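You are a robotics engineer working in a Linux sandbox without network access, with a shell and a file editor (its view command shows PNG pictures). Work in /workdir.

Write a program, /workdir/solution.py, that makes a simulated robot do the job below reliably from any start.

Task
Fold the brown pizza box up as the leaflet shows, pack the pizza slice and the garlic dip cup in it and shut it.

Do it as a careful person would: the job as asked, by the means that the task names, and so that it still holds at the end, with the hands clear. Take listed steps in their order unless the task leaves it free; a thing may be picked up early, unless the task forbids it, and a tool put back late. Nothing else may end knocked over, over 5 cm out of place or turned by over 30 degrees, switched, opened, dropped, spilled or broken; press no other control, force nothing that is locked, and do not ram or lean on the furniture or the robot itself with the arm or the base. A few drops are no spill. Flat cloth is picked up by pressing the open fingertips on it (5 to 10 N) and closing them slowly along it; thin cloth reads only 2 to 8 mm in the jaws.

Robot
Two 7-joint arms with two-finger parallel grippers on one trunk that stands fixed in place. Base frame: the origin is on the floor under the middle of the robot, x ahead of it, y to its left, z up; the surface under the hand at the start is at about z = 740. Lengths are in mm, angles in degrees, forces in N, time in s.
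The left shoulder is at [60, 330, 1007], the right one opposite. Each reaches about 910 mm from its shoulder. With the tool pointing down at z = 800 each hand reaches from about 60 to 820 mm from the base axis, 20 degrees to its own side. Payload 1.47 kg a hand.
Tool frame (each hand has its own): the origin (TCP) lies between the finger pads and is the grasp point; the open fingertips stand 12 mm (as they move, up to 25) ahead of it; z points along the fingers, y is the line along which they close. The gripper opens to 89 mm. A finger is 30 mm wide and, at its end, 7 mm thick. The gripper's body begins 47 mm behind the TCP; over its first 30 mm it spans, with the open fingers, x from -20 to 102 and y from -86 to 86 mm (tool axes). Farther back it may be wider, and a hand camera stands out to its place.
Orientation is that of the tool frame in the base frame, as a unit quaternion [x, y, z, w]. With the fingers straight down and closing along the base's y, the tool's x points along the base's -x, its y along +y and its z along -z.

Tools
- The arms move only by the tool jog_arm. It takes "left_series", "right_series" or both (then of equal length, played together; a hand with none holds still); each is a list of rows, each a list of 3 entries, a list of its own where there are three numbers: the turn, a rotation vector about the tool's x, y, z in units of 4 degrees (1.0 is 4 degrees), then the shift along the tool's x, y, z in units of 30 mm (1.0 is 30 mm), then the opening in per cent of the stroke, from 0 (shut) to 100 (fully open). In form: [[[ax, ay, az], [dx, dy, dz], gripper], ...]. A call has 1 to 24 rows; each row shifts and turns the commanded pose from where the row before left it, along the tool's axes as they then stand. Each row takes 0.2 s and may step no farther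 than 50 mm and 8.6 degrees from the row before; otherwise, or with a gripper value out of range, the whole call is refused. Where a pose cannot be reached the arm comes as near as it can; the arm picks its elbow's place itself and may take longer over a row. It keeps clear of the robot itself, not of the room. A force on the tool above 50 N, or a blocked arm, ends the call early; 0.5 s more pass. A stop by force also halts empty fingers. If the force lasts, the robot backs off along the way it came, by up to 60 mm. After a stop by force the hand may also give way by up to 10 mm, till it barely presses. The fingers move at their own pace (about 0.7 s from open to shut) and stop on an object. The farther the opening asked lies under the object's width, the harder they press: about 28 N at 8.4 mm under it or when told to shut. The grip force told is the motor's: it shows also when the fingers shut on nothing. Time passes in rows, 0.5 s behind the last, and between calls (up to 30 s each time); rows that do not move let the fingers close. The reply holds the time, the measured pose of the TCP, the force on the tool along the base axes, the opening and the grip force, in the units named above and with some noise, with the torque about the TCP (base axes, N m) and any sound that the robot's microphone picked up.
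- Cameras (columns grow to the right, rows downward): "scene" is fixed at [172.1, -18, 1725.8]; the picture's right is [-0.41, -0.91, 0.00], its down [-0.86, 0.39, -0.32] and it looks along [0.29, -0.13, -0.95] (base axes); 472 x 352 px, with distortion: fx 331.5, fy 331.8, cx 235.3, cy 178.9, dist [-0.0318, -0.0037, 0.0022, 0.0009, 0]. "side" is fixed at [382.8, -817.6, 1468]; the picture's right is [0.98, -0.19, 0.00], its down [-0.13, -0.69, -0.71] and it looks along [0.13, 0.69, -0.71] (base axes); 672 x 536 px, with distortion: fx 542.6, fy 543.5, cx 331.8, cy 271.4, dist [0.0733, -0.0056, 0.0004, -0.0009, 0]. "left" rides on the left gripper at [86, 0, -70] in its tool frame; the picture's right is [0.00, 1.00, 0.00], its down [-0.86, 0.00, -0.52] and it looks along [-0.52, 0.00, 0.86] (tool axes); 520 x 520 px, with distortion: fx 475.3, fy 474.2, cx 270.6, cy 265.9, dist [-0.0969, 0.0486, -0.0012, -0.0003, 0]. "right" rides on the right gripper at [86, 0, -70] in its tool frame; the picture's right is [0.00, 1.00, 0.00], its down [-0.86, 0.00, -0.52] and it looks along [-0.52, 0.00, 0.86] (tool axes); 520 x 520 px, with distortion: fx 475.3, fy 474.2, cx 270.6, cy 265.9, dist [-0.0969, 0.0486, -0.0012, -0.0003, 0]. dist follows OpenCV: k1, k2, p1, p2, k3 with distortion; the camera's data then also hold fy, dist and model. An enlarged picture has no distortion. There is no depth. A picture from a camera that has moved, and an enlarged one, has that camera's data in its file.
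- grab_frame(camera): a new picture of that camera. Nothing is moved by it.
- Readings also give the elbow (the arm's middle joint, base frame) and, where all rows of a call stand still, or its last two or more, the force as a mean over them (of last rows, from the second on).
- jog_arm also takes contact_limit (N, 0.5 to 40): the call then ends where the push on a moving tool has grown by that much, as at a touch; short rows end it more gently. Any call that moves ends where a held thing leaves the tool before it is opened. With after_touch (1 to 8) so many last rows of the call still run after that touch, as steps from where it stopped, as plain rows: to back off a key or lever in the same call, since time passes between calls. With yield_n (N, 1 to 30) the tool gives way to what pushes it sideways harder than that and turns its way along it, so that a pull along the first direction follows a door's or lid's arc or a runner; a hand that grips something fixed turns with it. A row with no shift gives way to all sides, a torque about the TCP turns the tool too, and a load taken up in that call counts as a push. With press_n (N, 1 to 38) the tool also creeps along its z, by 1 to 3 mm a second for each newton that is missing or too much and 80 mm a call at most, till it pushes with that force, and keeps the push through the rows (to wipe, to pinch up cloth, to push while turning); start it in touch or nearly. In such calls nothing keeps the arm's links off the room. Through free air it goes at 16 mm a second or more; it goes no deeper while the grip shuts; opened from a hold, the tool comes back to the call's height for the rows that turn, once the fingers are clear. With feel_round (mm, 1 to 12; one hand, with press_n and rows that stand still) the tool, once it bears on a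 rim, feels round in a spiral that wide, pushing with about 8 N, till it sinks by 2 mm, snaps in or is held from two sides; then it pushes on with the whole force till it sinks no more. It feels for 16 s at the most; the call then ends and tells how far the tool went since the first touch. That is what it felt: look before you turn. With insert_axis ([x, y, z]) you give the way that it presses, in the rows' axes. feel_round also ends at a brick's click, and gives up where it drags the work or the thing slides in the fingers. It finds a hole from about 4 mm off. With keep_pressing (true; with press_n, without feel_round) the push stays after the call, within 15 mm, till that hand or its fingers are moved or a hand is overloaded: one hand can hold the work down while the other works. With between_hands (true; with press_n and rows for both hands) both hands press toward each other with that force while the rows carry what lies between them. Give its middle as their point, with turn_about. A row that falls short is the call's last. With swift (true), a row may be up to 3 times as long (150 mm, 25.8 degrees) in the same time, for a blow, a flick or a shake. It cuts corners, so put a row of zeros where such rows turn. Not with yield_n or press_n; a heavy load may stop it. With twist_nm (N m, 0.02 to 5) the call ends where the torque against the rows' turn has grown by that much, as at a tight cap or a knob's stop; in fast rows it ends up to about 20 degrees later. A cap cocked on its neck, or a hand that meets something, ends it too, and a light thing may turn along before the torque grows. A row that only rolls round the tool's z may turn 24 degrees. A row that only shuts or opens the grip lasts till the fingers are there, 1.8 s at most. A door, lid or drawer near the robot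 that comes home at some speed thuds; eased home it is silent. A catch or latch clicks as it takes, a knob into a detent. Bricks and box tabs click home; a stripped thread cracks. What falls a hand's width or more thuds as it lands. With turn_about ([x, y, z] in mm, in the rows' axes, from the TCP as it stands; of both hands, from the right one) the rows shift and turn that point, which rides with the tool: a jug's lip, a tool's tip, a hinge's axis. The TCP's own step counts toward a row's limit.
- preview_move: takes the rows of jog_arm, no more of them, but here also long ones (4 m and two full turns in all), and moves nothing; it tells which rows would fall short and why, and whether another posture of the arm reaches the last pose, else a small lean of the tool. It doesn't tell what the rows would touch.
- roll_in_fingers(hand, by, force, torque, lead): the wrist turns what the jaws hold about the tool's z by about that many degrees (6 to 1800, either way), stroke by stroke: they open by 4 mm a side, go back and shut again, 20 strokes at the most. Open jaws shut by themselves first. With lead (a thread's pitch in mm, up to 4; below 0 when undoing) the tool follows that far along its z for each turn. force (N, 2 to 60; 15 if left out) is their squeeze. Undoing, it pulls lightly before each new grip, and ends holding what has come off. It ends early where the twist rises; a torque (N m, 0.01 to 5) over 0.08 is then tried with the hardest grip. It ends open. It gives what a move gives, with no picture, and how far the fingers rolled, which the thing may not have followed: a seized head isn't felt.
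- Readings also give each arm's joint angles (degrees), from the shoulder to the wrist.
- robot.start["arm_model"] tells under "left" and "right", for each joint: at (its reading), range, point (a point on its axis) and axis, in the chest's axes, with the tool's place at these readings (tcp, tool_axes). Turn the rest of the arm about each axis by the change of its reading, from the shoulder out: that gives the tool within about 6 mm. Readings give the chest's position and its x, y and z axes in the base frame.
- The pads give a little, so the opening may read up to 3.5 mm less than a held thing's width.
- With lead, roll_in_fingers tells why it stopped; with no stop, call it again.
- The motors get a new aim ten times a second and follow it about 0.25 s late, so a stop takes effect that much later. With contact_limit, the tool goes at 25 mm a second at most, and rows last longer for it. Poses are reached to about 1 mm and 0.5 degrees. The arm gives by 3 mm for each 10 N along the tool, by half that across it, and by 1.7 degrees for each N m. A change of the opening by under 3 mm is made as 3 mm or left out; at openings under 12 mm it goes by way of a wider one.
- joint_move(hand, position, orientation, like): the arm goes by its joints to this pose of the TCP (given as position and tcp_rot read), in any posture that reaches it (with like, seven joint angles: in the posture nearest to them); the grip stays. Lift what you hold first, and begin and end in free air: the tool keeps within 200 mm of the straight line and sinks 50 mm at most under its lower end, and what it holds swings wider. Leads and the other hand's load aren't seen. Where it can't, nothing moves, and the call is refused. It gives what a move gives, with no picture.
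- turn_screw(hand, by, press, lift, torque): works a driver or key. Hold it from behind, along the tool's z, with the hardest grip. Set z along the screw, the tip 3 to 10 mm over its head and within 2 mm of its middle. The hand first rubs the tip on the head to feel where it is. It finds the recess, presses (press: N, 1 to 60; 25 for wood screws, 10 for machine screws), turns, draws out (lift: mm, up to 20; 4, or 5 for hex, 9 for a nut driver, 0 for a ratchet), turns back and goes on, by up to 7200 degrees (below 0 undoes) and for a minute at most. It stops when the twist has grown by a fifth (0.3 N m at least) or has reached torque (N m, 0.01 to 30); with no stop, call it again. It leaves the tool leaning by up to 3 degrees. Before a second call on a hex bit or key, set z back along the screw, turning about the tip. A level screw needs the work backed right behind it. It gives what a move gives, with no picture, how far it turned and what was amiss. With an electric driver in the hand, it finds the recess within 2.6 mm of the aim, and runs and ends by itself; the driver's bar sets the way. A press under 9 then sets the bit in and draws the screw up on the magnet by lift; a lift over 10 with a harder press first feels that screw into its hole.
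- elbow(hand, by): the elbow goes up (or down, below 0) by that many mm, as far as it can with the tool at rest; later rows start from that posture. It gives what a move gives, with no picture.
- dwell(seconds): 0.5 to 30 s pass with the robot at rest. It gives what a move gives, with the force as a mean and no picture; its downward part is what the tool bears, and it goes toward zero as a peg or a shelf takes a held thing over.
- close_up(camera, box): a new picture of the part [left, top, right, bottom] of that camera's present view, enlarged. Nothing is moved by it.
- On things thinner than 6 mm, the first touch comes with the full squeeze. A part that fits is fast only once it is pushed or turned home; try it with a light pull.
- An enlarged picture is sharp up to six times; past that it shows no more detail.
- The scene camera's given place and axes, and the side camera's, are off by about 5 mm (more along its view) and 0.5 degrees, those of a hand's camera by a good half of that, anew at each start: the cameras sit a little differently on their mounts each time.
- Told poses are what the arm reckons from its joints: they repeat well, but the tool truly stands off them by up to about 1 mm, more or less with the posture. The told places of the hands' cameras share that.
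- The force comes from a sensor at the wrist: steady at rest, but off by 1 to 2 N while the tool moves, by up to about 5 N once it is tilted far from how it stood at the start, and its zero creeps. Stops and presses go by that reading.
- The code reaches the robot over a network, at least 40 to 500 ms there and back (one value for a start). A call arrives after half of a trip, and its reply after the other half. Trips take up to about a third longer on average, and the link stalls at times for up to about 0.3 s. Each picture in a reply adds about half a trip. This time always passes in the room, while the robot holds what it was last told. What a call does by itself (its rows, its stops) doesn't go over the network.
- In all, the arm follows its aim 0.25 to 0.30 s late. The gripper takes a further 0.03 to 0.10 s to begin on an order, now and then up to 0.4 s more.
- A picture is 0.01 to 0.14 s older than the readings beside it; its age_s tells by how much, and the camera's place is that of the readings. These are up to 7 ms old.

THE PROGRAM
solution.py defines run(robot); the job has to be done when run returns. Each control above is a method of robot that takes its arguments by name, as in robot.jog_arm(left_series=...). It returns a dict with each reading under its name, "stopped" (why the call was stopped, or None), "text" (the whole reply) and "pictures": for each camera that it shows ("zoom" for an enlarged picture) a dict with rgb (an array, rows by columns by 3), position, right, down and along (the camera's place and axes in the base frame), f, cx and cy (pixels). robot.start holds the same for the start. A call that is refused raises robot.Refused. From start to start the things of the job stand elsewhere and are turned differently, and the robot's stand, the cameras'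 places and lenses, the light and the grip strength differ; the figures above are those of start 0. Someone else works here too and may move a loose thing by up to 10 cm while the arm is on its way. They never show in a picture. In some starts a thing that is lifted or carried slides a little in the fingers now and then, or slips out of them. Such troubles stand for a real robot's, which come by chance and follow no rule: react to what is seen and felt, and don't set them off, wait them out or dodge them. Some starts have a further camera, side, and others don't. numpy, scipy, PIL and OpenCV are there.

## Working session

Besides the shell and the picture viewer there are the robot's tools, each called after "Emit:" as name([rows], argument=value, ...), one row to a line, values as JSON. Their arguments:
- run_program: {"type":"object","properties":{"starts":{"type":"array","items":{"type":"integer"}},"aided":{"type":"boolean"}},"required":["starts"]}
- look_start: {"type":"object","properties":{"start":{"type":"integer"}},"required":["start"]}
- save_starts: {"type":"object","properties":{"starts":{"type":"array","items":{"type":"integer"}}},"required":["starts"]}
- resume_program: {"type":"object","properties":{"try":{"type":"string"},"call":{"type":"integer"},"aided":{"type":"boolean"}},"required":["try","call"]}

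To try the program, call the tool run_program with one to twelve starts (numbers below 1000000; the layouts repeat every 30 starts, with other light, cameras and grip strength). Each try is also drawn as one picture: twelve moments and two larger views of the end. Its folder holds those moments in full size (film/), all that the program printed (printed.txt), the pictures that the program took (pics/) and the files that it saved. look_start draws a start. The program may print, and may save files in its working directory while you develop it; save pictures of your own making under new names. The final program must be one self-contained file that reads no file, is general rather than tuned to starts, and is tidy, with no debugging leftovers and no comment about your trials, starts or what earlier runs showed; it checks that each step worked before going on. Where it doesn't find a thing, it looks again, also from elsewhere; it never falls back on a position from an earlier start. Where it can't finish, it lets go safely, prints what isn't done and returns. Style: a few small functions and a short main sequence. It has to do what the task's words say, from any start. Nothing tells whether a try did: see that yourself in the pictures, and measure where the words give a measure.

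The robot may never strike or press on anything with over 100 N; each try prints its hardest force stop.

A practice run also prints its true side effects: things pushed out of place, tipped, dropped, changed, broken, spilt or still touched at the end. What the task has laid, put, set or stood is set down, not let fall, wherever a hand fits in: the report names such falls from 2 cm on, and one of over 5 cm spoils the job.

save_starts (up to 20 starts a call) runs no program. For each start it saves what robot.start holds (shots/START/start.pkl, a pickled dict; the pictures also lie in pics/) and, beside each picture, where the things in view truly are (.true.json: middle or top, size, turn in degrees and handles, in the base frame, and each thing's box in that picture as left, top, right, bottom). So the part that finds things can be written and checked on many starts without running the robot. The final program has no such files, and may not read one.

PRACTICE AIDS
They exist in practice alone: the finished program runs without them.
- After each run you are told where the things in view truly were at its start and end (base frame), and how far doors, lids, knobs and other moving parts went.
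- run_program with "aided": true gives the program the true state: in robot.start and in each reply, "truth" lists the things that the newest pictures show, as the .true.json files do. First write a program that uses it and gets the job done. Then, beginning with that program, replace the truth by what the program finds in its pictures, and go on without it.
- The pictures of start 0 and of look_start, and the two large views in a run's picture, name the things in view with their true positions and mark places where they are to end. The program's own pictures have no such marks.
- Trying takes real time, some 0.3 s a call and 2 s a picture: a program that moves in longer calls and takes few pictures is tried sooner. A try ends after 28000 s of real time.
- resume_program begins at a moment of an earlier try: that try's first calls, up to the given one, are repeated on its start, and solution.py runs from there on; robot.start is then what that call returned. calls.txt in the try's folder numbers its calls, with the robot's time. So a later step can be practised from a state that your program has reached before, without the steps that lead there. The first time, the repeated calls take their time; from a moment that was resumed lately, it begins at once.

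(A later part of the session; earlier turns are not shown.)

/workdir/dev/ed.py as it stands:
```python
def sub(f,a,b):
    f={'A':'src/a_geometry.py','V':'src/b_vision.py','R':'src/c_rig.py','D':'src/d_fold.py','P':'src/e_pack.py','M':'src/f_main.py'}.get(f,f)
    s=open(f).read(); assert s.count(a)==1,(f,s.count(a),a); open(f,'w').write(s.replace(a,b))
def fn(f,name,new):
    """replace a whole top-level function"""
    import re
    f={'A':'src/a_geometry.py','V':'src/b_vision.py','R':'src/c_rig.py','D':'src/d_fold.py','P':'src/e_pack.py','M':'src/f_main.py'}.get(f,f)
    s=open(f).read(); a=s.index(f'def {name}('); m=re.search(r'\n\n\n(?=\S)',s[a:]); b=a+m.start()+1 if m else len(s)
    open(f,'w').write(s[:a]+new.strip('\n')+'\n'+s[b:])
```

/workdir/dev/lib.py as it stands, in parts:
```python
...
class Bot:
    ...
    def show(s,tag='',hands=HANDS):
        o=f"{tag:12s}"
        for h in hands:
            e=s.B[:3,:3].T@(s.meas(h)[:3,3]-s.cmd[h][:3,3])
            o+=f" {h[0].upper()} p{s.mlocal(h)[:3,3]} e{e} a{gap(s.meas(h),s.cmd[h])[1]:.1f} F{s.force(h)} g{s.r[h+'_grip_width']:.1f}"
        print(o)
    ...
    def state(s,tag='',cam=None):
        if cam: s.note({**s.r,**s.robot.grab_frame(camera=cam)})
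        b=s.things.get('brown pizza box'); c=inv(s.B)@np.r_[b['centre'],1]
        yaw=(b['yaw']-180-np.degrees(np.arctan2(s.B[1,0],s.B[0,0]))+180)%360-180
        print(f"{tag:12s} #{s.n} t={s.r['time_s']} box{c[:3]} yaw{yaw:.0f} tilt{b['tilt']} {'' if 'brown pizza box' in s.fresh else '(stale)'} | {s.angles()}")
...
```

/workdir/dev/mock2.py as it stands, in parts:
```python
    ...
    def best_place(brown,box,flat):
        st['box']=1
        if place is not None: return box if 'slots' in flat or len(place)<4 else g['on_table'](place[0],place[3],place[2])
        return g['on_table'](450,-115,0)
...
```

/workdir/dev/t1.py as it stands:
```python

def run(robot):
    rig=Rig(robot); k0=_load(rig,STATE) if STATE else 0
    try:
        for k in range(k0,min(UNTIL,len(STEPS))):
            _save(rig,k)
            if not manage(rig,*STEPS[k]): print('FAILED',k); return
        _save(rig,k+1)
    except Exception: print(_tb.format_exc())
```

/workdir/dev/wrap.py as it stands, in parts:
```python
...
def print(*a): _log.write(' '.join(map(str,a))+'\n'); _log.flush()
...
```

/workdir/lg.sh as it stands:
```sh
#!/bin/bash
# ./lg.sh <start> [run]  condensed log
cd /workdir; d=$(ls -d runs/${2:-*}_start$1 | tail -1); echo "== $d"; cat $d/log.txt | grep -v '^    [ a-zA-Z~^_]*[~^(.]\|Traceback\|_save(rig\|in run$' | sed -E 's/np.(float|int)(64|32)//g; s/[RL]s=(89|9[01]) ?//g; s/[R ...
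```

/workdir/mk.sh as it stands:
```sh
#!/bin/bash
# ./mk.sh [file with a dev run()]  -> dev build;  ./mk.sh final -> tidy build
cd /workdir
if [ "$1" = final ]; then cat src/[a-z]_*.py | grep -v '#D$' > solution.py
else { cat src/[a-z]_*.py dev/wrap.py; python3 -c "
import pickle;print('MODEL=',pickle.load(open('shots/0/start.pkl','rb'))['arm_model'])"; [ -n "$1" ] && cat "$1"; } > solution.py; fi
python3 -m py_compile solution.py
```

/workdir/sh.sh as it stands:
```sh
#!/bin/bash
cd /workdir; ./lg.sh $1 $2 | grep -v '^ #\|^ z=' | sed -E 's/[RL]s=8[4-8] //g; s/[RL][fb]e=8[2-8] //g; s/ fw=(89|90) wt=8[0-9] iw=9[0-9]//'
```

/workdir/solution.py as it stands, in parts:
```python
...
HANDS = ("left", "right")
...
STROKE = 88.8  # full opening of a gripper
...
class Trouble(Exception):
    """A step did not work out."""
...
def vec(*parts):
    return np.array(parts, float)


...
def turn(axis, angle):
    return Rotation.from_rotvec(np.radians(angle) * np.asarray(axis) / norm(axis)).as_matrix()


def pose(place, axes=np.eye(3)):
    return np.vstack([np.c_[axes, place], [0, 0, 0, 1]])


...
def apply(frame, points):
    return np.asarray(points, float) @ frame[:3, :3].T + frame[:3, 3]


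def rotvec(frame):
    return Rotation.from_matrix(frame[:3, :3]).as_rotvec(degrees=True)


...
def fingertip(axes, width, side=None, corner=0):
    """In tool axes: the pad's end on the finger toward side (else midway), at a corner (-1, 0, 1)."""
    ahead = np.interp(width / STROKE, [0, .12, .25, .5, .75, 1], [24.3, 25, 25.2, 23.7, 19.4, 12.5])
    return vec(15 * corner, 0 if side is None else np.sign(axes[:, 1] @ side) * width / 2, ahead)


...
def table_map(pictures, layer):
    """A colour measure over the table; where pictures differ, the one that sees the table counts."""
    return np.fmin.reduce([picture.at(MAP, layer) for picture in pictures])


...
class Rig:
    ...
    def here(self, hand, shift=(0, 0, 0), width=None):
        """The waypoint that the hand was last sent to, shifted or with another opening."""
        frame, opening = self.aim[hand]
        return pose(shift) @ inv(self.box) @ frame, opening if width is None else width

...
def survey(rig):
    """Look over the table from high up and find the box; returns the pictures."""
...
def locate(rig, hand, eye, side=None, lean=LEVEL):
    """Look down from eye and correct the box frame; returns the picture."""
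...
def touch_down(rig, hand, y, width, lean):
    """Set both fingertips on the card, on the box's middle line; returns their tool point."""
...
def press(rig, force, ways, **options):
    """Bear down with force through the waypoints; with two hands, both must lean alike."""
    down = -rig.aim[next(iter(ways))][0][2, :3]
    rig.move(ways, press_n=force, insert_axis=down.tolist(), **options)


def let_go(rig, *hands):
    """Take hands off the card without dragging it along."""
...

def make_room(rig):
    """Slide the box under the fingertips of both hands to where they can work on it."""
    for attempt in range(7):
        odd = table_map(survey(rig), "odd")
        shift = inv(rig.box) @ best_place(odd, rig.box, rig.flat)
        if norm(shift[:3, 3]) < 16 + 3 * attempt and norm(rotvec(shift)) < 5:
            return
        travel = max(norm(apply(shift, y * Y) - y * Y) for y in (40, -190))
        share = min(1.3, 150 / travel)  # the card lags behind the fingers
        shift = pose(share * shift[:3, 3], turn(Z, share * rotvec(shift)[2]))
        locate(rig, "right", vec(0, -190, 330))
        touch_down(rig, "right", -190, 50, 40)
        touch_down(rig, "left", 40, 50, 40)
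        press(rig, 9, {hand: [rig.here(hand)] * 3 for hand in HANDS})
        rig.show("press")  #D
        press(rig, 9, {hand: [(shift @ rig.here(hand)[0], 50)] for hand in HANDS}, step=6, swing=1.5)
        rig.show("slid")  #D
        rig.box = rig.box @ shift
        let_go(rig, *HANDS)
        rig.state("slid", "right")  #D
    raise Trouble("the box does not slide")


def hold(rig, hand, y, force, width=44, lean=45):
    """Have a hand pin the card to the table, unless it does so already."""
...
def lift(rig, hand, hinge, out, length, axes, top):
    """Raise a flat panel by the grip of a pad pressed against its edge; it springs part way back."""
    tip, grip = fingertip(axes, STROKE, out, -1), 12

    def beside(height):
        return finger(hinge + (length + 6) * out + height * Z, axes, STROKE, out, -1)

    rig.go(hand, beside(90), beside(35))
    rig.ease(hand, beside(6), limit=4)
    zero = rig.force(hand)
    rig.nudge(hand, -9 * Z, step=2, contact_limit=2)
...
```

Emit:
resume_program(try="063_start16", call=305, aided=true)

```text
start 16: the program ran to its end; ended at 759 s after 59 calls; force stops 1, the hardest at 50 N; side effects: lunch box is still touched; picture: runs/065_start16/film.png
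truly, at the start (base frame, mm): brown pizza box middle [379.0, -266.0, 741.0], turned -158.0 degrees; pizza slice middle [502.0, 76.0, 750.0], turned 127.0 degrees; brown pizza box inside top [380.0, -268.0, 743.0], turned -158.0 degrees; garlic dip cup middle [334.0, 21.0, 752.0], turned 114.0 degrees; brown pizza box back wall middle [422.0, -374.0, 741.0], turned to -0.0 degrees (shut 90.0, open 0.0); brown pizza box left back ear middle [524.0, -333.0, 741.0], turned to 0.0 degrees (shut 90.0, open 0.0); brown pizza box left side middle [482.0, -226.0, 741.0], turned to 0.0 degrees (shut 90.0, open 0.0); brown pizza box right back ear middle [319.0, -414.0, 741.0], turned to 0.0 degrees (shut 90.0, open 0.0); brown pizza box right side middle [277.0, -307.0, 741.0], turned to 0.0 degrees (shut 90.0, open 0.0); brown pizza box lid middle [462.0, -477.0, 741.0], turned to 0.0 degrees (shut 90.0, open 0.0); brown pizza box front wall middle [337.0, -159.0, 741.0], turned to -0.0 degrees (shut 90.0, open 0.0); brown pizza box left lid wing middle [557.0, -443.0, 741.0], turned to 0.0 degrees (shut 90.0, open 0.0); brown pizza box left front ear middle [439.0, -117.0, 741.0], turned to -0.0 degrees (shut 90.0, open 0.0); brown pizza box wall top middle [327.0, -133.0, 741.0], turned to -0.0 degrees (shut 90.0, open 0.0); brown pizza box right lid wing middle [370.0, -517.0, 741.0], turned to 0.0 degrees (shut 90.0, open 0.0); brown pizza box right front ear middle [234.0, -198.0, 741.0], turned to -0.0 degrees (shut 90.0, open 0.0)
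truly, at the end (base frame, mm): brown pizza box middle [445.0, -235.0, 741.0], turned -174.0 degrees; pizza slice middle [502.0, 76.0, 750.0], turned 127.0 degrees; brown pizza box inside top [446.0, -237.0, 743.0], turned -174.0 degrees; garlic dip cup middle [334.0, 21.0, 752.0], turned 114.0 degrees; brown pizza box back wall middle [458.0, -350.0, 742.0], turned to 0.5 degrees (shut 90.0, open 0.0); brown pizza box left back ear middle [549.0, -339.0, 765.0], turned to -11.6 degrees (shut 90.0, open 0.0); brown pizza box right side middle [359.0, -244.0, 766.0], turned to 90.0 degrees (shut 90.0, open 0.0); brown pizza box wall top middle [436.0, -147.0, 790.0], turned to 80.5 degrees (shut 90.0, open 0.0); brown pizza box left side middle [532.0, -226.0, 766.0], turned to 89.7 degrees (shut 90.0, open 0.0); brown pizza box right back ear middle [357.0, -356.0, 765.0], turned to -31.8 degrees (shut 90.0, open 0.0); brown pizza box inner wall middle [437.0, -151.0, 767.0], turned to 98.5 degrees (shut 90.0, open 0.0); brown pizza box front wall middle [436.0, -144.0, 766.0], turned to 89.5 degrees (shut 90.0, open 0.0); brown pizza box right front ear middle [379.0, -153.0, 766.0], turned to 89.6 degrees (shut 90.0, open 0.0); brown pizza box left front ear middle [493.0, -141.0, 766.0], turned to 89.6 degrees (shut 90.0, open 0.0); brown pizza box lid middle [469.0, -460.0, 742.0], turned to -0.6 degrees (shut 90.0, open 0.0); brown pizza box right lid wing middle [369.0, -474.0, 742.0], turned to 0.2 degrees (shut 90.0, open 0.0)
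truly, parts that move: brown pizza box back wall turns from 90 (shut) to 0 (open) degrees: -0 at the start, -0 to 0.5 on the way, 0.5 at the end; brown pizza box left back ear turns from 90 (shut) to 0 (open) degrees: 0 at the start, -27.9 to 0.1 on the way, -11.6 at the end; brown pizza box left side turns from 90 (shut) to 0 (open) degrees: 0 at the start, 0 to 146.6 on the way, 89.7 at the end; brown pizza box right back ear turns from 90 (shut) to 0 (open) degrees: 0 at the start, -61.5 to 0.1 on the way, -31.8 at the end; brown pizza box right side turns from 90 (shut) to 0 (open) degrees: 0 at the start, 0 to 155.6 on the way, 90 at the end; brown pizza box lid turns from 90 (shut) to 0 (open) degrees: 0 at the start, -0.6 to 0 on the way, -0.6 at the end; brown pizza box front wall turns from 90 (shut) to 0 (open) degrees: -0 at the start, -0.1 to 90.6 on the way, 89.5 at the end; brown pizza box left lid wing turns from 90 (shut) to 0 (open) degrees: 0 at the start, 0 to 0.4 on the way, 0.2 at the end
```

```bash
cd /workdir; ./sh.sh 16 | head -42;  ./sh.sh 16 063 | grep -a "STEP\|: \|TROUB\|MISS\|place\|stand" | head -30
```

```text
== runs/065_start16
STEP 6 front wall #305 t=636 at [444.9 -232.7] 5
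locate 80 #307 t=640 box[-1.3 1.2] yaw-0.3 | 
 lift z0=0.1 at=-0.1 F0=[-0.3 -0.5 0.6] F=[-1. 13.6 4.4]
released #318 t=662 box[-0.5 -0.9] yaw-0.3 | wt=7 iw=9 
edge L p[-1.4 145.8 20.4] F[-0.4 0.1 0.7] g88.9 | wt=7 iw=9 
hook L p[-0.3 117.2 55.] e[1.1 2.7 0.3] F[-0.3 4.2 3.] g88.9 | fw=5 wt=32 iw=32 
hooked L p[-5.6 133.4 54.] e[0.8 0.4 -0.8] F[0.8 1.7 0.8] g30.8 | fw=11 wt=41 iw=31 
pinched L p[-5.9 142.8 44.4] e[0.3 0.4 1.] F[0.1 2.3 3.5] g2.7 | fw=1 wt=55 iw=34 
up L p[-5.7 91.6 92.2] e[0.5 0.1 1.4] F[1.7 2.4 2.8] g3.0 | fw=87 wt=13 iw=-9 
78 -0.9 L p[-5.9 102.9 90.5] e[2.6 -1.6 9.2] F[2.1 4.2 13.1] g3.0 | fw=74 wt=23 iw=-7 
70 -0.8 L p[-6. 110.3 87.9] e[4.1 -0.3 11.6] F[2.5 7.2 17.2] g3.0 | fw=65 wt=31 iw=-6 
62 -0.1 L p[-5.9 116.3 84.1] e[6. 1.8 13.1] F[2.6 11.6 20.6] g3.0 | fw=56 wt=40 iw=-6 
54 1.2 L p[-6.2 120.5 80.4] e[6.6 3.7 12.3] F[2.1 14.9 21.4] g3.0 | fw=49 wt=47 iw=-5 
46 2.3 L p[-6.3 124.4 76.3] e[7.2 6.7 10.8] F[2.9 17.6 20.6] g3.0 | fw=42 wt=53 iw=-3 
38 3.6 L p[-6.6 126.3 73.3] e[7.5 8.9 10.5] F[2. 20.9 20.8] g3.4 | fw=37 wt=59 iw=-3 
30 4.7 L p[-6.7 125.3 67.2] e[6.6 10.2 6.4] F[1.4 20.5 16.2] g3.4 | fw=29 wt=72 iw=-3 
22 5.8 L p[-6.9 123.2 60.5] e[5.5 10.7 2.9] F[0.5 20. 12.6] g3.4 | fw=22 wt=86 iw=-4 
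14 6.6 L p[-7. 121.3 53.8] e[4.1 10. 0.7] F[0. 17.7 9.1] g3.0 | fw=14 wt=98 iw=-4 
6 7.1 L p[-6.9 119.4 47.] e[2.7 8.8 -0.3] F[-0.2 14.3 5.8] g3.0 | fw=7 wt=107 iw=-2 
back L p[-6.4 79.1 88.8] e[-0.2 0.2 0.2] F[-0.1 2.7 -1.7] g3.0 | Ls=83 fw=83 wt=35 iw=-7 lid=-1
creased #340 t=713 box[-0.6 -2.9] yaw0.7 | Ls=83 fw=42 wt=49 iw=1 lid=-1
STEP 7 inner wall #340 t=713 at [445.4 -233.1] 5
locate 20 #342 t=715 box[-0.8 0.5] yaw0.4 | Ls=83 fw=42 wt=49 iw=1 lid=-1
56 70 L p[-5.1 133. 85.9] e[1. -0.2 1.2] F[-0.5 -0.1 0.9] g42.6 | Ls=83 fw=57 wt=66 iw=2 lid=-1
63 94 L p[-5.3 114.6 75.7] e[0.7 -0.2 1.6] F[0.1 0.4 1.9] g42.6 | Ls=83 fw=64 wt=82 iw=5 lid=-1
75 83 L p[-6. 103.1 79.2] e[0.2 -0.5 0.9] F[-0.3 0.9 0.6] g38.8 | Ls=83 fw=75 wt=75 iw=4 lid=-1
87 72 L p[-5.4 93.8 80.5] e[0.7 0.1 1.5] F[-1.3 2.3 1.4] g39.1 | Ls=83 Lfe=94 fw=86 wt=64 iw=3 lid=-1
87 90 L p[-4.9 87.3 75.3] e[1.2 -0.4 1.9] F[-0.5 0.4 2.3] g38.8 | Rfe=94 Lfe=95 fw=88 wt=76 iw=6 lid=-1
87 105 L p[-5.6 82.6 70.6] e[0.6 -0.2 2.8] F[-0.5 0.2 3.] g38.8 | Rfe=94 Lfe=95 fw=89 wt=87 iw=9 lid=-1
87 120 L p[-5.5 78.3 61.8] e[0.6 -0. 2.8] F[-0.6 0.8 4.3] g39.1 | fw=89 wt=97 iw=15 lid=-1
88 132 L p[-5.7 75.2 56.5] e[0.4 -0.7 3.9] F[-0. -0.2 5.3] g38.8 | fw=90 wt=98 iw=26 lid=-1
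88 145 L p[-5.9 75.8 48.8] F[0.1 -1.5 3.4] g36.5 | fw=90 wt=98 iw=42 lid=-1
89 158 L p[-5.7 77.9 43.8] e[0.5 -0.9 3.3] F[-0.3 0.3 6.] g32.3 | fw=90 wt=98 iw=55 lid=-1
w29 L p[-5.8 78.9 43.1] e[0.4 -0.8 2.4] F[0.7 -1.5 4.4] g31.2 | fw=90 wt=98 iw=58 lid=-1
w25 L p[-5.8 79.2 43.3] e[0.5 -2.5 2.2] F[0.8 -3.1 3.2] g30.4 | fw=90 wt=97 iw=60 lid=-1
w21 L p[-5.7 80.3 43.5] e[0.6 -1.8 2.3] F[0.5 -2.5 4.4] g28.1 | fw=90 wt=90 iw=70 lid=-1
w17 L p[-5.9 81.7 43.9] e[0.4 -1.6 2.5] F[-0.1 -0.1 5.3] g25.1 | fw=91 wt=81 iw=83 lid=-1
w13 L p[-5.9 83.8 44.7] e[0.4 -1. 3.] F[0.1 -0.5 5.2] g20.9 | fw=91 wt=72 iw=97 lid=-1
w9 L p[-6. 86.5 45.] e[0.3 -0.3 2.8] F[-1. 1.7 6.4] g15.6 | fw=90 wt=68 iw=110 lid=-1
 >> heard: click, click
open L p[-5.9 87.4 44.8] e[0.4 0.6 2.6] F[-0.5 -0.8 0.5] g35.3 | lid=-1
STEP 0 make room #0 t=0 at [450. -115.] 0
place ((38.25), (450), (-230), 0, (44.0))
place ((38.25), (450), (-230), 0, (44.0))
place ((38.25), (450), (-230), 0, (44.0))
place ((38.25), (450), (-230), 0, (44.0))
place ((38.25), (450), (-230), 0, (44.0))
place ((38.25), (450), (-230), 0, (44.0))
STEP 1 calibrate the cameras #133 t=275 at [438.4 -231.2] 4
calib 678 {'left': array([0. , -1.4, -6.8, -0.1, 0.1, 0.3]), 'right': array([0.4, -0.5, -2.4, -0. , 0.2, 0.2])} #142 t=293 box[-0.9 0.6] yaw-0.0 | 
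STEP 2 near side wall #142 t=293 at [442. -230.6] 4
 standing 48
 stopped: stopped in row 3 (left hand): the force on the tool passed its limit at 50 N (the readings are from after the 
near side wall: stopped in row 3 (left hand): the force on the tool passed its limit at 50 N (the readings are from after the stop); the commanded pose is now the measured one
TROUBLE #160 t=331 box[2. 1.7] yaw1.0 | 
 standing 47
 standing 44
 standing 43
 standing 92
STEP 3 far side wall #250 t=517 at [449.8 -231.6] 6
 standing 47
 standing 86
STEP 4 near front ear #278 t=572 at [444.6 -232.5] 5
STEP 5 far front ear #297 t=614 at [444.5 -232.4] 5
STEP 6 front wall #305 t=636 at [444.9 -232.7] 5
 stopped: stopped in row 2 (left hand): the force on the tool passed its limit at 50 N (the readings are from after the 
front wall: stopped in row 2 (left hand): the force on the tool passed its limit at 50 N (the readings are from after the stop); the commanded pose is now the measured one
TROUBLE #330 t=689 box[-0.6 -2.2] yaw-0.3 | fw=66 wt=26 iw=-2 
front wall: something resists the left hand
TROUBLE #355 t=743 box[-0.7 1.8] yaw-0.0 | fw=31 wt=55 iw=6 
front wall: something resists the left hand
```

```bash
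cd /workdir; ./lg.sh 16 063 | sed -n '1,/STEP 3/p' | grep -v '^locate\|^place' | cut -c1-150 | head -84
```

```text
== runs/063_start16
STEP 0 make room #0 t=0 at [450. -115.] 0
survey 148 #8 t=11 box[3.3 1.4] yaw0.5 | 
press L p[0.6 41.6 29.8] F[-0.5 2.9 10.] g50.2 R p[0.9 -193.9 29.8] F[-1.5 2.3 10.5] g50.2 | 
slid L p[122.9 46.4 29.9] F[-3.9 -1.6 8.] g50.2 R p[17.7 -162.8 29.4] F[0.3 -1.9 9.1] g50.5 | 
slid #25 t=52 box[-53.8 -21.] yaw18.3 | 
survey 117 #33 t=67 box[3.9 1.1] yaw0.4 | 
press L p[0.7 43. 29.7] F[-0.3 2.8 8.9] g50.5 R p[1.1 -193.9 29.5] F[-1.5 2. 10.2] g50.2 | 
slid L p[55. 35.4 29.5] F[-4.6 0.7 9.4] g50.9 R p[-0.2 -192.2 29.4] F[1.2 -0.5 8.6] g50.5 | 
slid #50 t=104 box[-35.8 -5.7] yaw12.3 | 
survey 92 #58 t=119 box[3.8 1.6] yaw-0.3 | 
press L p[-0.9 42.5 29.5] F[-0.8 2.7 9.6] g50.9 R p[2.9 -194.4 29.5] F[0.6 0.3 8.] g50.5 | 
slid L p[41. 39.1 29.4] F[-4.1 0.1 8.6] g51.3 R p[-0.6 -191.7 29.4] F[2.9 0. 6.] g50.9 | 
slid #75 t=158 box[-27.1 -4.8] yaw9.6 | 
survey 118 #83 t=171 box[3.8 0.9] yaw-0.0 | 
press L p[1.4 43.6 29.8] F[-1.7 3.4 10.1] g50.2 R p[1.3 -193.3 29.5] F[-1.6 1.1 9.7] g50.5 | 
slid L p[33.3 40.5 29.9] F[-4. -0.3 8.] g50.2 R p[0.2 -192.2 29.4] F[1.1 -2.4 6.5] g50.5 | 
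slid #100 t=208 box[-20.4 -2.1] yaw7.9 | 
survey 113 #108 t=225 box[3.4 1.6] yaw0.5 | 
press L p[1.6 42.7 29.7] F[-2.1 3.2 10.1] g50.5 R p[1.6 -192.6 29.5] F[-1.3 1. 10.4] g50.9 | 
slid L p[24.1 39.5 29.7] F[-4.4 -1. 8.8] g50.5 R p[-0.7 -192.5 29.5] F[2. -1.9 6.3] g50.9 | 
slid #125 t=262 box[-14.8 -1.5] yaw5.5 | 
survey 107 #133 t=275 box[2.7 1.] yaw-0.2 | 
STEP 1 calibrate the cameras #133 t=275 at [438.4 -231.2] 4
calib 678 {'left': array([0. , -1.4, -6.8, -0.1, 0.1, 0.3]), 'right': array([0.4, -0.5, -2.4, -0. , 0.2, 0.2])} #142 t=293 box[-0.9 0.6] yaw-0.0 | 
STEP 2 near side wall #142 t=293 at [442. -230.6] 4
hold L p[-0.9 41.1 30.] F[-0.5 0.3 31.9] g37.6 | 
 standing 48
 lift z0=-0.0 at=-0.6 F0=[0.7 -0.3 0.6] F=[-12. -0.8 3.4]
 z=6.8 F=[-8.7 0. -2.1] Rs=8
 z=12.5 F=[-10. 0.3 -2.5] Rs=15
 stopped: stopped in row 3 (left hand): the force on the tool passed its limit at 50 N (the readings are from after the 
near side wall: stopped in row 3 (left hand): the force on the tool passed its limit at 50 N (the readings are from after the stop); the commanded pos
TROUBLE #160 t=331 box[2. 1.7] yaw1.0 | 
survey 125 #173 t=355 box[-0. 1.4] yaw0.2 | 
hold L p[-2. 41.5 30.] F[-0.9 0.8 31.7] g37.6 | 
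 standing 47
 lift z0=-0.2 at=-0.7 F0=[0.7 -0.3 0.7] F=[-11.8 -0.7 4.3]
 z=7.0 F=[-8.8 0.8 -1.9] Rs=9
 z=13.1 F=[-10.1 -0.3 -2.6] Rs=15
 z=20.7 F=[0.1 0.1 -0.1] 
released #191 t=395 box[2.1 2.] yaw1.2 | 
edge R p[-89. -22.6 22.] F[0.3 -0. 0.7] g88.9 | Rs=1
hook R p[-58.5 -23.1 55.9] e[0.1 -0.5 0.7] F[0.6 -0.3 0.6] g88.5 | Rs=2
 140 R p[-10.7 -22.9 49.3] e[-0.3 -0.7 0.3] F[0.5 -0.1 0.7] g88.5 | Rs=2
 146 R p[-7.9 -23.1 46.4] e[0.1 -0.9 0.4] F[0.5 -0.1 0.9] g88.5 | Rs=2
 151 R p[-5.9 -23.1 43.5] e[0. -0.9 0.7] F[0.5 -0. 0.7] g88.5 | Rs=2
 157 R p[-4.3 -22.8 40.4] e[-0.2 -0.6 1.] F[0.4 -0. 0.7] g88.5 | Rs=2
 162 R p[-2.8 -23.1 36.9] e[-0.1 -0.9 1.] F[0.3 -0. 0.7] g88.5 | Rs=2
bent R p[-2.9 -23.1 36.9] e[-0.2 -0.8 1.] F[0.4 0.1 0.7] g88.5 | Rs=2
 standing 44
 lift z0=-0.1 at=-0.7 F0=[0.6 -0.1 0.9] F=[-11.7 -0.5 3.5]
 z=5.9 F=[-9.8 0.9 -1.8] Rs=10
 z=12.5 F=[-10.4 0.1 -2.6] Rs=17
 z=20.6 F=[-0.1 0.3 -0.3] Rs=3
released #213 t=440 box[1.1 1.9] yaw0.8 | Rs=3
edge R p[-89.5 -22. 22.6] F[-0.5 0.5 1.] g88.9 | Rs=3
hook R p[-59.4 -21.7 56.2] e[-0.2 0.3 0.4] F[0.8 0.2 0.8] g88.5 | Rs=3
 140 R p[-11.4 -22.9 49.5] e[-1. -0.7 0.5] F[0.6 0.1 0.8] g88.5 | Rs=3
 146 R p[-8.3 -23. 46.8] e[-0.2 -0.8 0.8] F[0.9 0.1 0.7] g88.5 | Rs=3
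 151 R p[-6.4 -22.7 43.] e[-0.4 -0.5 0.2] F[0.7 0.3 0.8] g88.5 | Rs=3
 157 R p[-4.3 -22.5 39.9] e[-0.2 -0.3 0.5] F[0.5 0.3 0.9] g88.5 | Rs=3
 162 R p[-2.7 -22.7 36.9] e[-0. -0.5 1.] F[0.7 0.1 0.7] g88.5 | Rs=3
bent R p[-2.9 -22.6 36.9] e[-0.2 -0.3 1.] F[0.7 0.2 0.6] g88.5 | Rs=3
 standing 43
 lift z0=-0.1 at=-1.1 F0=[0.7 0.2 0.8] F=[-13.9 -0.6 4.9]
 z=6.9 F=[-10.4 -1. -1.] Rs=11
 z=13.7 F=[-10.6 0.7 -2.] Rs=20
 z=19.6 F=[-11.9 -0.5 -0.3] Rs=27
 z=26.3 F=[-10.7 0.1 1.3] Rs=37
released #237 t=489 box[0.8 1.4] yaw0.4 | Rs=14
edge R p[-88.1 -22.7 22.9] F[-0.3 0.4 1.1] g88.9 | Rs=15
hook R p[-60.5 -21.2 56.1] e[-2.8 1.5 -0.] F[-5.4 -0.4 3.4] g88.9 | Rs=68
 140 R p[-12.9 -20.9 49.7] e[-2.5 1.3 0.7] F[-4.1 0.7 4.] g88.9 | Rs=136 
 146 R p[-10.9 -20.7 47.2] e[-2.8 1.5 1.2] F[-5.6 0.3 6.4] g89.3 | Rs=140 
 151 R p[-9.2 -20.7 45.1] e[-3.2 1.5 2.3] F[-6.5 1. 10.] g89.3 | Rs=144 
 157 R p[-7.2 -20.6 43.] e[-3.1 1.6 3.6] F[-5.8 1.1 12.] g89.3 | Rs=147 
 162 R p[-5.3 -20.5 40.] e[-2.6 1.7 4.1] F[-5. 1.6 12.8] g89.3 | Rs=152 
bent R p[-4.7 -20.9 38.4] e[-2.1 1.3 2.5] F[-3. 1.6 8.] g88.9 | Rs=156 
 standing 92
STEP 3 far side wall #250 t=517 at [449.8 -231.6] 6
```

```bash
cd /workdir; cat > dev/lifts.py <<'E'
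import re,glob,sys,numpy as np
for f in sorted(glob.glob('runs/*/log.txt')):
    if f[5:8]<sys.argv[1]: continue
    key=None; out=[]
    for l in open(f):
        m=re.match(r'STEP (\d+)',l)
        if m: key={'2':('Rs',48.5),'3':('Ls',48.5),'11':('Rw',40),'12':('Lw',40),'13':('fl',41)}.get(m[1])
        if not key: continue
        if l.startswith(' lift'): out.append(key[0]+':')
        m=re.match(r'  z=([-\d.]+) F=\[(.*?)\]',l)
        if m:
            a=re.search(key[0]+r'=(\d+)',l); a=int(a[1]) if a else 0; d=key[1]*np.sin(np.radians(a))-float(m[1])
            out[-1]+=f' {d:.1f}' if d>-6 else ' X'
    if out: print(f[5:-8],' | '.join(out))
E
python3 dev/lifts.py 055; for f in runs/055*/log.txt runs/063_start{0,7,28}/log.txt; do echo $f; grep -a "^slid" $f | sed -E 's/ e\[[^]]*\]//g; s/g[0-9.]+//g; s/ +/ /g; s/\|.*//' | paste - - ; done | cut -c1-170
```

```text
055_start10 Rs: 0.2 0.6 X | Rs: 1.6 1.9 X | Rs: 2.2 2.8 2.5 3.1 | Ls: -0.1 0.3 0.8 0.7 0.8
055_start13 Rs: 0.8 0.8 1.0 0.5 | Ls: 0.3 0.7 0.3 0.6 0.6
055_start2 Rs: 0.1 -0.3 0.3 0.5 | Ls: 0.4 0.7 0.2 0.6 1.0
055_start21 Rs: 0.6 0.4 0.2 0.3 | Ls: 0.2 -0.1 0.5 0.3 0.9
057_start13 Rw: 0.4 0.3 0.2 0.5 | Lw: 1.0 -0.0 0.2 0.8 0.6 | fl: 0.2 0.3 0.7 0.6
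058_start2 Rw: -0.0 0.3 0.6 0.6 | Lw: 0.8 0.5 0.1 0.3 0.8 | fl: 0.6 1.2 1.3 1.0
063_start0 Rs: 0.2 0.1 0.1 0.5 0.4 | Ls: 0.4 0.3 1.1 0.9 0.6
063_start16 Rs: -0.1 0.1 | Rs: 0.6 -0.5 X | Rs: 2.5 1.7 X | Rs: 2.4 2.9 2.4 2.9 | Ls: 0.4 0.5 1.1 0.2 1.3
063_start28 Rs: 0.3 0.8 0.9 0.8 | Ls: 0.4 0.6 0.3 0.3 1.1 | Rw: -0.0 0.1 0.2 0.4 | Lw: 0.4 0.9 0.6 0.6 0.9 | fl: 0.4 1.1 0.9 0.6
063_start7 Rs: 0.8 0.9 0.4 1.1 | Ls: 0.5 0.3 0.9 0.7
064_start28 Rw: 0.2 0.7 0.6 0.8
runs/055_start10/log.txt
slid L p[-101.4 -22.7 29.2] F[ 1.6 -3.4 7.1] R p[-135.9 -255.5 29.7] F[4.9 2.5 9. ] 	slid #26 t=44 box[46.6 17.5] yaw2.1 
slid L p[-55.5 19.4 28.7] F[-0. 2.2 9.1] R p[ -64.2 -215.1 29.6] F[4.5 1.9 8. ] 	slid #51 t=84 box[28.6 2.3] yaw0.3 
runs/055_start13/log.txt
slid L p[69.6 4.7 29.3] F[-5. 3.6 8.6] R p[ 61.2 -232.5 30.1] F[-1.7 -1.3 9.9] 	slid #25 t=43 box[-24.4 11.4] yaw2.4 
runs/055_start2/log.txt
slid L p[-88.1 93.6 29.6] F[ 3.6 -2.7 9.3] R p[ -90.5 -142.3 29.4] F[ 2.1 -2.6 10.2] 	slid #25 t=44 box[ 35.7 -12.6] yaw-0.3 
runs/055_start21/log.txt
slid L p[149.1 31. 29.9] F[-6.6 -1.4 8.2] R p[ 67.4 -191.4 29.7] F[ 1.4 -0.7 9.2] 	slid #26 t=47 box[-66.6 -15.1] yaw14.5 
slid L p[61.7 36. 29.3] F[-6.6 -0.5 8.1] R p[ 10.9 -193. 30.1] F[-0. -1.3 9. ] 	slid #51 t=96 box[-28.8 -4.8] yaw10.0 
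slid L p[33.2 41.2 29.4] F[-5. -1.5 7.8] R p[ -0.3 -192.8 29.4] F[-3. -0.9 9.2] 	slid #76 t=140 box[-15.7 -3.8] yaw6.9 
runs/063_start0/log.txt
slid L p[-51.4 18.5 30.6] F[-0. 0.2 0.5] R p[ 113.2 -147.3 30.2] F[ 0.2 -0.4 -0.8] 	slid #26 t=44 box[24.5 -5. ] yaw-31.1 
slid L p[-74.7 55.7 29.8] F[ 2.6 -1. 8.7] R p[ 25.6 -154.5 29.3] F[-3.1 -1.9 9. ] 	slid #51 t=86 box[ 31.1 -14. ] yaw-13.2 
slid L p[-0.4 6.4 30.2] F[0.3 2.2 8.9] R p[ 35.4 -224.6 29.9] F[-2.8 2.5 7.3] 	slid #76 t=126 box[4. 8.9] yaw-4.6 
runs/063_start7/log.txt
slid L p[-10.1 -92.5 29.4] F[-0.1 -1.1 8.7] R p[ -96.3 -308.9 29.7] F[4.4 5.8 9.4] 	slid #26 t=49 box[-9.2 30.4] yaw8.9 
slid L p[ -3.6 -16.7 29.3] F[-0.4 1.1 7.6] R p[ -61.7 -242.7 29.8] F[3.7 4.7 7.6] 	slid #51 t=90 box[-5.7 17.9] yaw7.8 
runs/063_start28/log.txt
slid L p[ 38.5 -97.7 29.9] F[-0.1 2.1 7.8] R p[ 58.1 -328.8 29.7] F[-0. 4.2 9.8] 	slid #26 t=43 box[-4. 19.5] yaw-0.5 
slid L p[11. -9.8 29.6] F[-0. 4.8 8.9] R p[ 17.8 -246.5 29.6] F[0.9 2.7 9.7] 	slid #51 t=83 box[1. 6.4] yaw-0.4 
```

```bash
cd /workdir; ./lg.sh 0 063 | sed -n 2,9p | cut -c1-220; python3 - <<'E'
import sys; sys.path.insert(0,'dev')
from ed import *
sub('R','''        touch_down(rig, "right", -190, 50, 40)
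        touch_down(rig, "left", 40, 50, 40)''','''        touch_down(rig, "right", -190, 0, 40)
        touch_down(rig, "left", 40, 0, 40)''')
sub('R','rig.here(hand)[0], 50)] for','rig.here(hand)[0], 0)] for')
E
./mk.sh dev/t1.py; echo "UNTIL=1" >> solution.py
```

```text
STEP 0 make room #0 t=0 at [450. -115.] 0
survey 108 #8 t=9 box[-0.7 0.2] yaw0.0 | 
place ((40.25), (470), (-150), 0, (44.0))
locate 51 #10 t=15 box[1.1 0.8] yaw-0.3 | 
press L p[1.4 42.6 30.3] F[-3.7 0.8 9.3] g50.4 R p[-0.9 -193.4 29.4] F[-0.3 -0.7 10.] g51.1 | 
slid L p[-51.4 18.5 30.6] F[-0. 0.2 0.5] g49.6 R p[113.2 -147.3 30.2] F[0.2 -0.4 -0.8] g50.0 | 
slid #26 t=44 box[24.5 -5.] yaw-31.1 | 
survey 87 #34 t=55 box[-0.6 0.7] yaw0.2 | 
```

Emit:
run_program(starts=[16], aided=true)

```text
start 16: the program ran to its end; ended at 451 s after 220 calls; force stops 0; side effects: none; picture: runs/066_start16/film.png
truly, at the start (base frame, mm): brown pizza box middle [379.0, -266.0, 741.0], turned -158.0 degrees; pizza slice middle [502.0, 76.0, 750.0], turned 127.0 degrees; brown pizza box inside top [380.0, -268.0, 743.0], turned -158.0 degrees; garlic dip cup middle [334.0, 21.0, 752.0], turned 114.0 degrees; brown pizza box back wall middle [422.0, -374.0, 741.0], turned to -0.0 degrees (shut 90.0, open 0.0); brown pizza box left back ear middle [524.0, -333.0, 741.0], turned to 0.0 degrees (shut 90.0, open 0.0); brown pizza box left side middle [482.0, -226.0, 741.0], turned to 0.0 degrees (shut 90.0, open 0.0); brown pizza box right back ear middle [319.0, -414.0, 741.0], turned to 0.0 degrees (shut 90.0, open 0.0); brown pizza box right side middle [277.0, -307.0, 741.0], turned to 0.0 degrees (shut 90.0, open 0.0); brown pizza box lid middle [462.0, -477.0, 741.0], turned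 to 0.0 degrees (shut 90.0, open 0.0); brown pizza box front wall middle [337.0, -159.0, 741.0], turned to -0.0 degrees (shut 90.0, open 0.0); brown pizza box left lid wing middle [557.0, -443.0, 741.0], turned to 0.0 degrees (shut 90.0, open 0.0); brown pizza box left front ear middle [439.0, -117.0, 741.0], turned to -0.0 degrees (shut 90.0, open 0.0); brown pizza box wall top middle [327.0, -133.0, 741.0], turned to -0.0 degrees (shut 90.0, open 0.0); brown pizza box right lid wing middle [370.0, -517.0, 741.0], turned to 0.0 degrees (shut 90.0, open 0.0); brown pizza box right front ear middle [234.0, -198.0, 741.0], turned to -0.0 degrees (shut 90.0, open 0.0)
truly, at the end (base frame, mm): brown pizza box middle [440.0, -231.0, 742.0], turned -175.0 degrees; pizza slice middle [502.0, 76.0, 750.0], turned 127.0 degrees; brown pizza box inside top [440.0, -232.0, 743.0], turned -175.0 degrees; garlic dip cup middle [334.0, 21.0, 752.0], turned 114.0 degrees
truly, parts that move: brown pizza box back wall turns from 90 (shut) to 0 (open) degrees: -0 at the start, -0 to -0 on the way, -0 at the end; brown pizza box left back ear turns from 90 (shut) to 0 (open) degrees: 0 at the start, 0 to 0.2 on the way, 0.1 at the end; brown pizza box left side turns from 90 (shut) to 0 (open) degrees: 0 at the start, 0 to 0.1 on the way, 0.1 at the end; brown pizza box right back ear turns from 90 (shut) to 0 (open) degrees: 0 at the start, 0 to 0.2 on the way, 0.1 at the end; brown pizza box right side turns from 90 (shut) to 0 (open) degrees: 0 at the start, 0 to 0.1 on the way, 0.1 at the end; brown pizza box lid turns from 90 (shut) to 0 (open) degrees: 0 at the start, 0 to 0 on the way, 0 at the end; brown pizza box front wall turns from 90 (shut) to 0 (open) degrees: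 -0 at the start, -0 to -0 on the way, 0 at the end; brown pizza box left lid wing turns from 90 (shut) to 0 (open) degrees: 0 at the start, 0 to 0.2 on the way, 0.2 at the end
```

```bash
cd /workdir; ./lg.sh 16 | grep -v '^locate\|^place' | cut -c1-150
```

```text
== runs/066_start16
STEP 0 make room #0 t=0 at [450. -115.] 0
survey 160 #8 t=11 box[3.6 1.2] yaw0.4 | 
press L p[-0.5 43.9 31.] F[-1.3 3.6 8.9] g0.0 R p[-0.7 -194.2 30.7] F[-1.8 2.3 10.5] g0.0 | 
slid L p[124.7 48.5 31.1] F[-4. -0.7 8.] g0.0 R p[16.6 -162.5 30.8] F[0.4 -1.5 9.8] g0.0 | 
slid #25 t=51 box[-51.5 -21.7] yaw18.4 | 
survey 143 #33 t=66 box[3.9 0.8] yaw-0.0 | 
press L p[0. 43.7 30.6] F[-0.8 3.4 10.4] g0.0 R p[0.5 -193.9 30.7] F[-1.7 2.1 10.3] g0.0 | 
slid L p[53. 37.3 31.] F[-4.2 0.2 8.2] g0.0 R p[-5.1 -191.1 30.7] F[3.3 -2.4 7.6] g0.0 | 
slid #50 t=105 box[-36.9 -6.1] yaw13.4 | 
survey 96 #58 t=120 box[3. 0.7] yaw0.2 | 
press L p[-0.8 44.6 30.8] F[-1.1 3.2 10.1] g0.0 R p[-0. -195. 30.7] F[-1.9 1.5 10.4] g0.0 | 
slid L p[43.7 38. 31.1] F[-3.9 -0.7 8.] g0.0 R p[-2.5 -195. 30.9] F[3.1 -1.4 9.9] g0.0 | 
slid #75 t=157 box[-30.3 -4.6] yaw10.7 | 
survey 113 #83 t=172 box[3.6 0.8] yaw-0.4 | 
press L p[0.3 43.5 30.9] F[-1. 1.7 9.] g0.0 R p[0.6 -195.3 30.8] F[-2.5 1.8 10.4] g0.0 | 
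slid L p[36.9 40. 31.] F[-4.3 1.1 8.5] g0.0 R p[-1.9 -194. 30.9] F[3.9 -1.6 7.8] g0.0 | 
slid #100 t=210 box[-26.1 -3.3] yaw9.4 | 
survey 128 #108 t=225 box[3.5 1.4] yaw-0.3 | 
press L p[-0.4 44.3 30.8] F[-2.1 3.4 10.5] g0.0 R p[0.4 -195.1 30.8] F[-1.9 1.3 10.] g0.0 | 
slid L p[32.1 41.3 31.2] F[-3.7 -0.6 7.5] g0.0 R p[-1.5 -194.3 30.9] F[2.4 -1.8 8.2] g0.0 | 
slid #125 t=263 box[-21.8 -3.1] yaw8.0 | 
survey 114 #133 t=277 box[2.9 1.2] yaw-0.1 | 
press L p[1.1 44.1 30.8] F[-2.2 3.5 10.2] g0.0 R p[0. -194.2 30.8] F[-1.8 1. 10.8] g0.0 | 
slid L p[28. 41.7 30.9] F[-2.8 -0.5 6.6] g0.0 R p[-1.3 -193.9 30.8] F[4.3 -1.6 7.7] g0.0 | 
slid #150 t=314 box[-20.1 -2.6] yaw7.6 | 
survey 111 #158 t=330 box[2.9 1.3] yaw0.3 | 
press L p[0.3 43.5 30.9] F[-2.8 3.4 10.4] g0.0 R p[-0.1 -195.2 30.8] F[-1.1 0.7 8.6] g0.0 | 
slid L p[26. 42.1 31.] F[-3.5 -0.3 7.3] g0.0 R p[-0.8 -194.8 30.9] F[3. -1.8 8.3] g0.0 | 
slid #175 t=365 box[-18.3 -2.6] yaw6.5 | 
make room: the box does not slide
TROUBLE #175 t=365 box[-18.3 -2.6] yaw6.5 | 
survey 125 #187 t=389 box[2.4 1.] yaw-0.0 | 
survey 114 #195 t=400 box[2.4 1.1] yaw-0.0 | 
press L p[0.9 45. 31.] F[-2. 2.8 9.1] g0.0 R p[-0.2 -195. 30.8] F[-2.2 1.2 10.4] g0.0 | 
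slid L p[21.5 43.2 31.3] F[-3.7 -1. 7.5] g0.0 R p[-0.9 -194.7 30.9] F[2.5 -1.6 9.1] g0.0 | 
slid #212 t=435 box[-14.8 -2.6] yaw6.3 | 
survey 119 #220 t=449 box[2.8 1.3] yaw0.5 | 
STEP 1 calibrate the cameras #220 t=449 at [437.3 -232.5] 5
```

```bash
cd /workdir; awk '$1>=16 && $1<=21' runs/063_start0/q.txt | cut -d']' -f3,5; sed -n '16,21p' runs/063_start0/calls.txt | cut -c1-100
```

```text
 [514.3, -118.0, 770.7] [374.6, -308.4, 770.2
 [514.6, -118.3, 770.3] [375.0, -308.6, 769.4
 [473.5, -111.2, 770.0] [465.9, -329.8, 769.2
 [457.6, -107.0, 770.6] [494.6, -337.7, 770.2
 [458.4, -107.6, 772.4] [494.3, -337.2, 770.1
 [457.5, -106.8, 792.7] [494.4, -337.2, 770.1
16 29.2 s jog_arm
17 30.4 s jog_arm
18 35.9 s jog_arm
19 38.2 s jog_arm
20 39.0 s jog_arm
21 39.8 s jog_arm
```

```bash
cd /workdir; python3 - <<'E'
import sys; sys.path.insert(0,'dev')
from ed import *
fn('R','make_room','''
def make_room(rig):
    """Slide the box under the fingertips of both hands to where they can work on it."""
    spots = {"right": -260, "left": 125 if "front wall" in rig.flat else 35}  # far apart, to turn it
    for attempt in range(7):
        odd = table_map(survey(rig), "odd")
        shift = inv(rig.box) @ best_place(odd, rig.box, rig.flat)
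        if norm(shift[:3, 3]) < 16 + 4 * attempt and norm(rotvec(shift)) < 5 + attempt:
            return
        travel = max(norm(apply(shift, y * Y) - y * Y) for y in spots.values())
        share = min(1.25, 180 / travel)  # the card lags behind the fingers
        shift = pose(share * shift[:3, 3], turn(Z, share * rotvec(shift)[2]))
        locate(rig, "right", vec(0, -220, 330))
        for hand, y in spots.items():
            touch_down(rig, hand, y, 50, 40)
        press(rig, 9, {hand: [rig.here(hand)] * 3 for hand in HANDS})
        rig.show("press")  #D
        press(rig, 9, {hand: [(shift @ rig.here(hand)[0], 50)] for hand in HANDS}, step=8.5, swing=2.5)
        rig.show("slid")  #D
        rig.box = rig.box @ shift
        let_go(rig, *HANDS)
        rig.state("slid", "right")  #D
    raise Trouble("the box does not slide")
''')
sub('D','''tip, grip = fingertip(axes, STROKE, out, -1), 12''','''tip, grip = fingertip(axes, STROKE, out, -1), 16''')
E
./mk.sh dev/t1.py; echo "UNTIL=1" >> solution.py; for s in $(seq 0 29); do FAST=1 python3 dev/mock2.py $s; done 2>&1 | grep -v "short \[\]"
```

```text
(no output)
```

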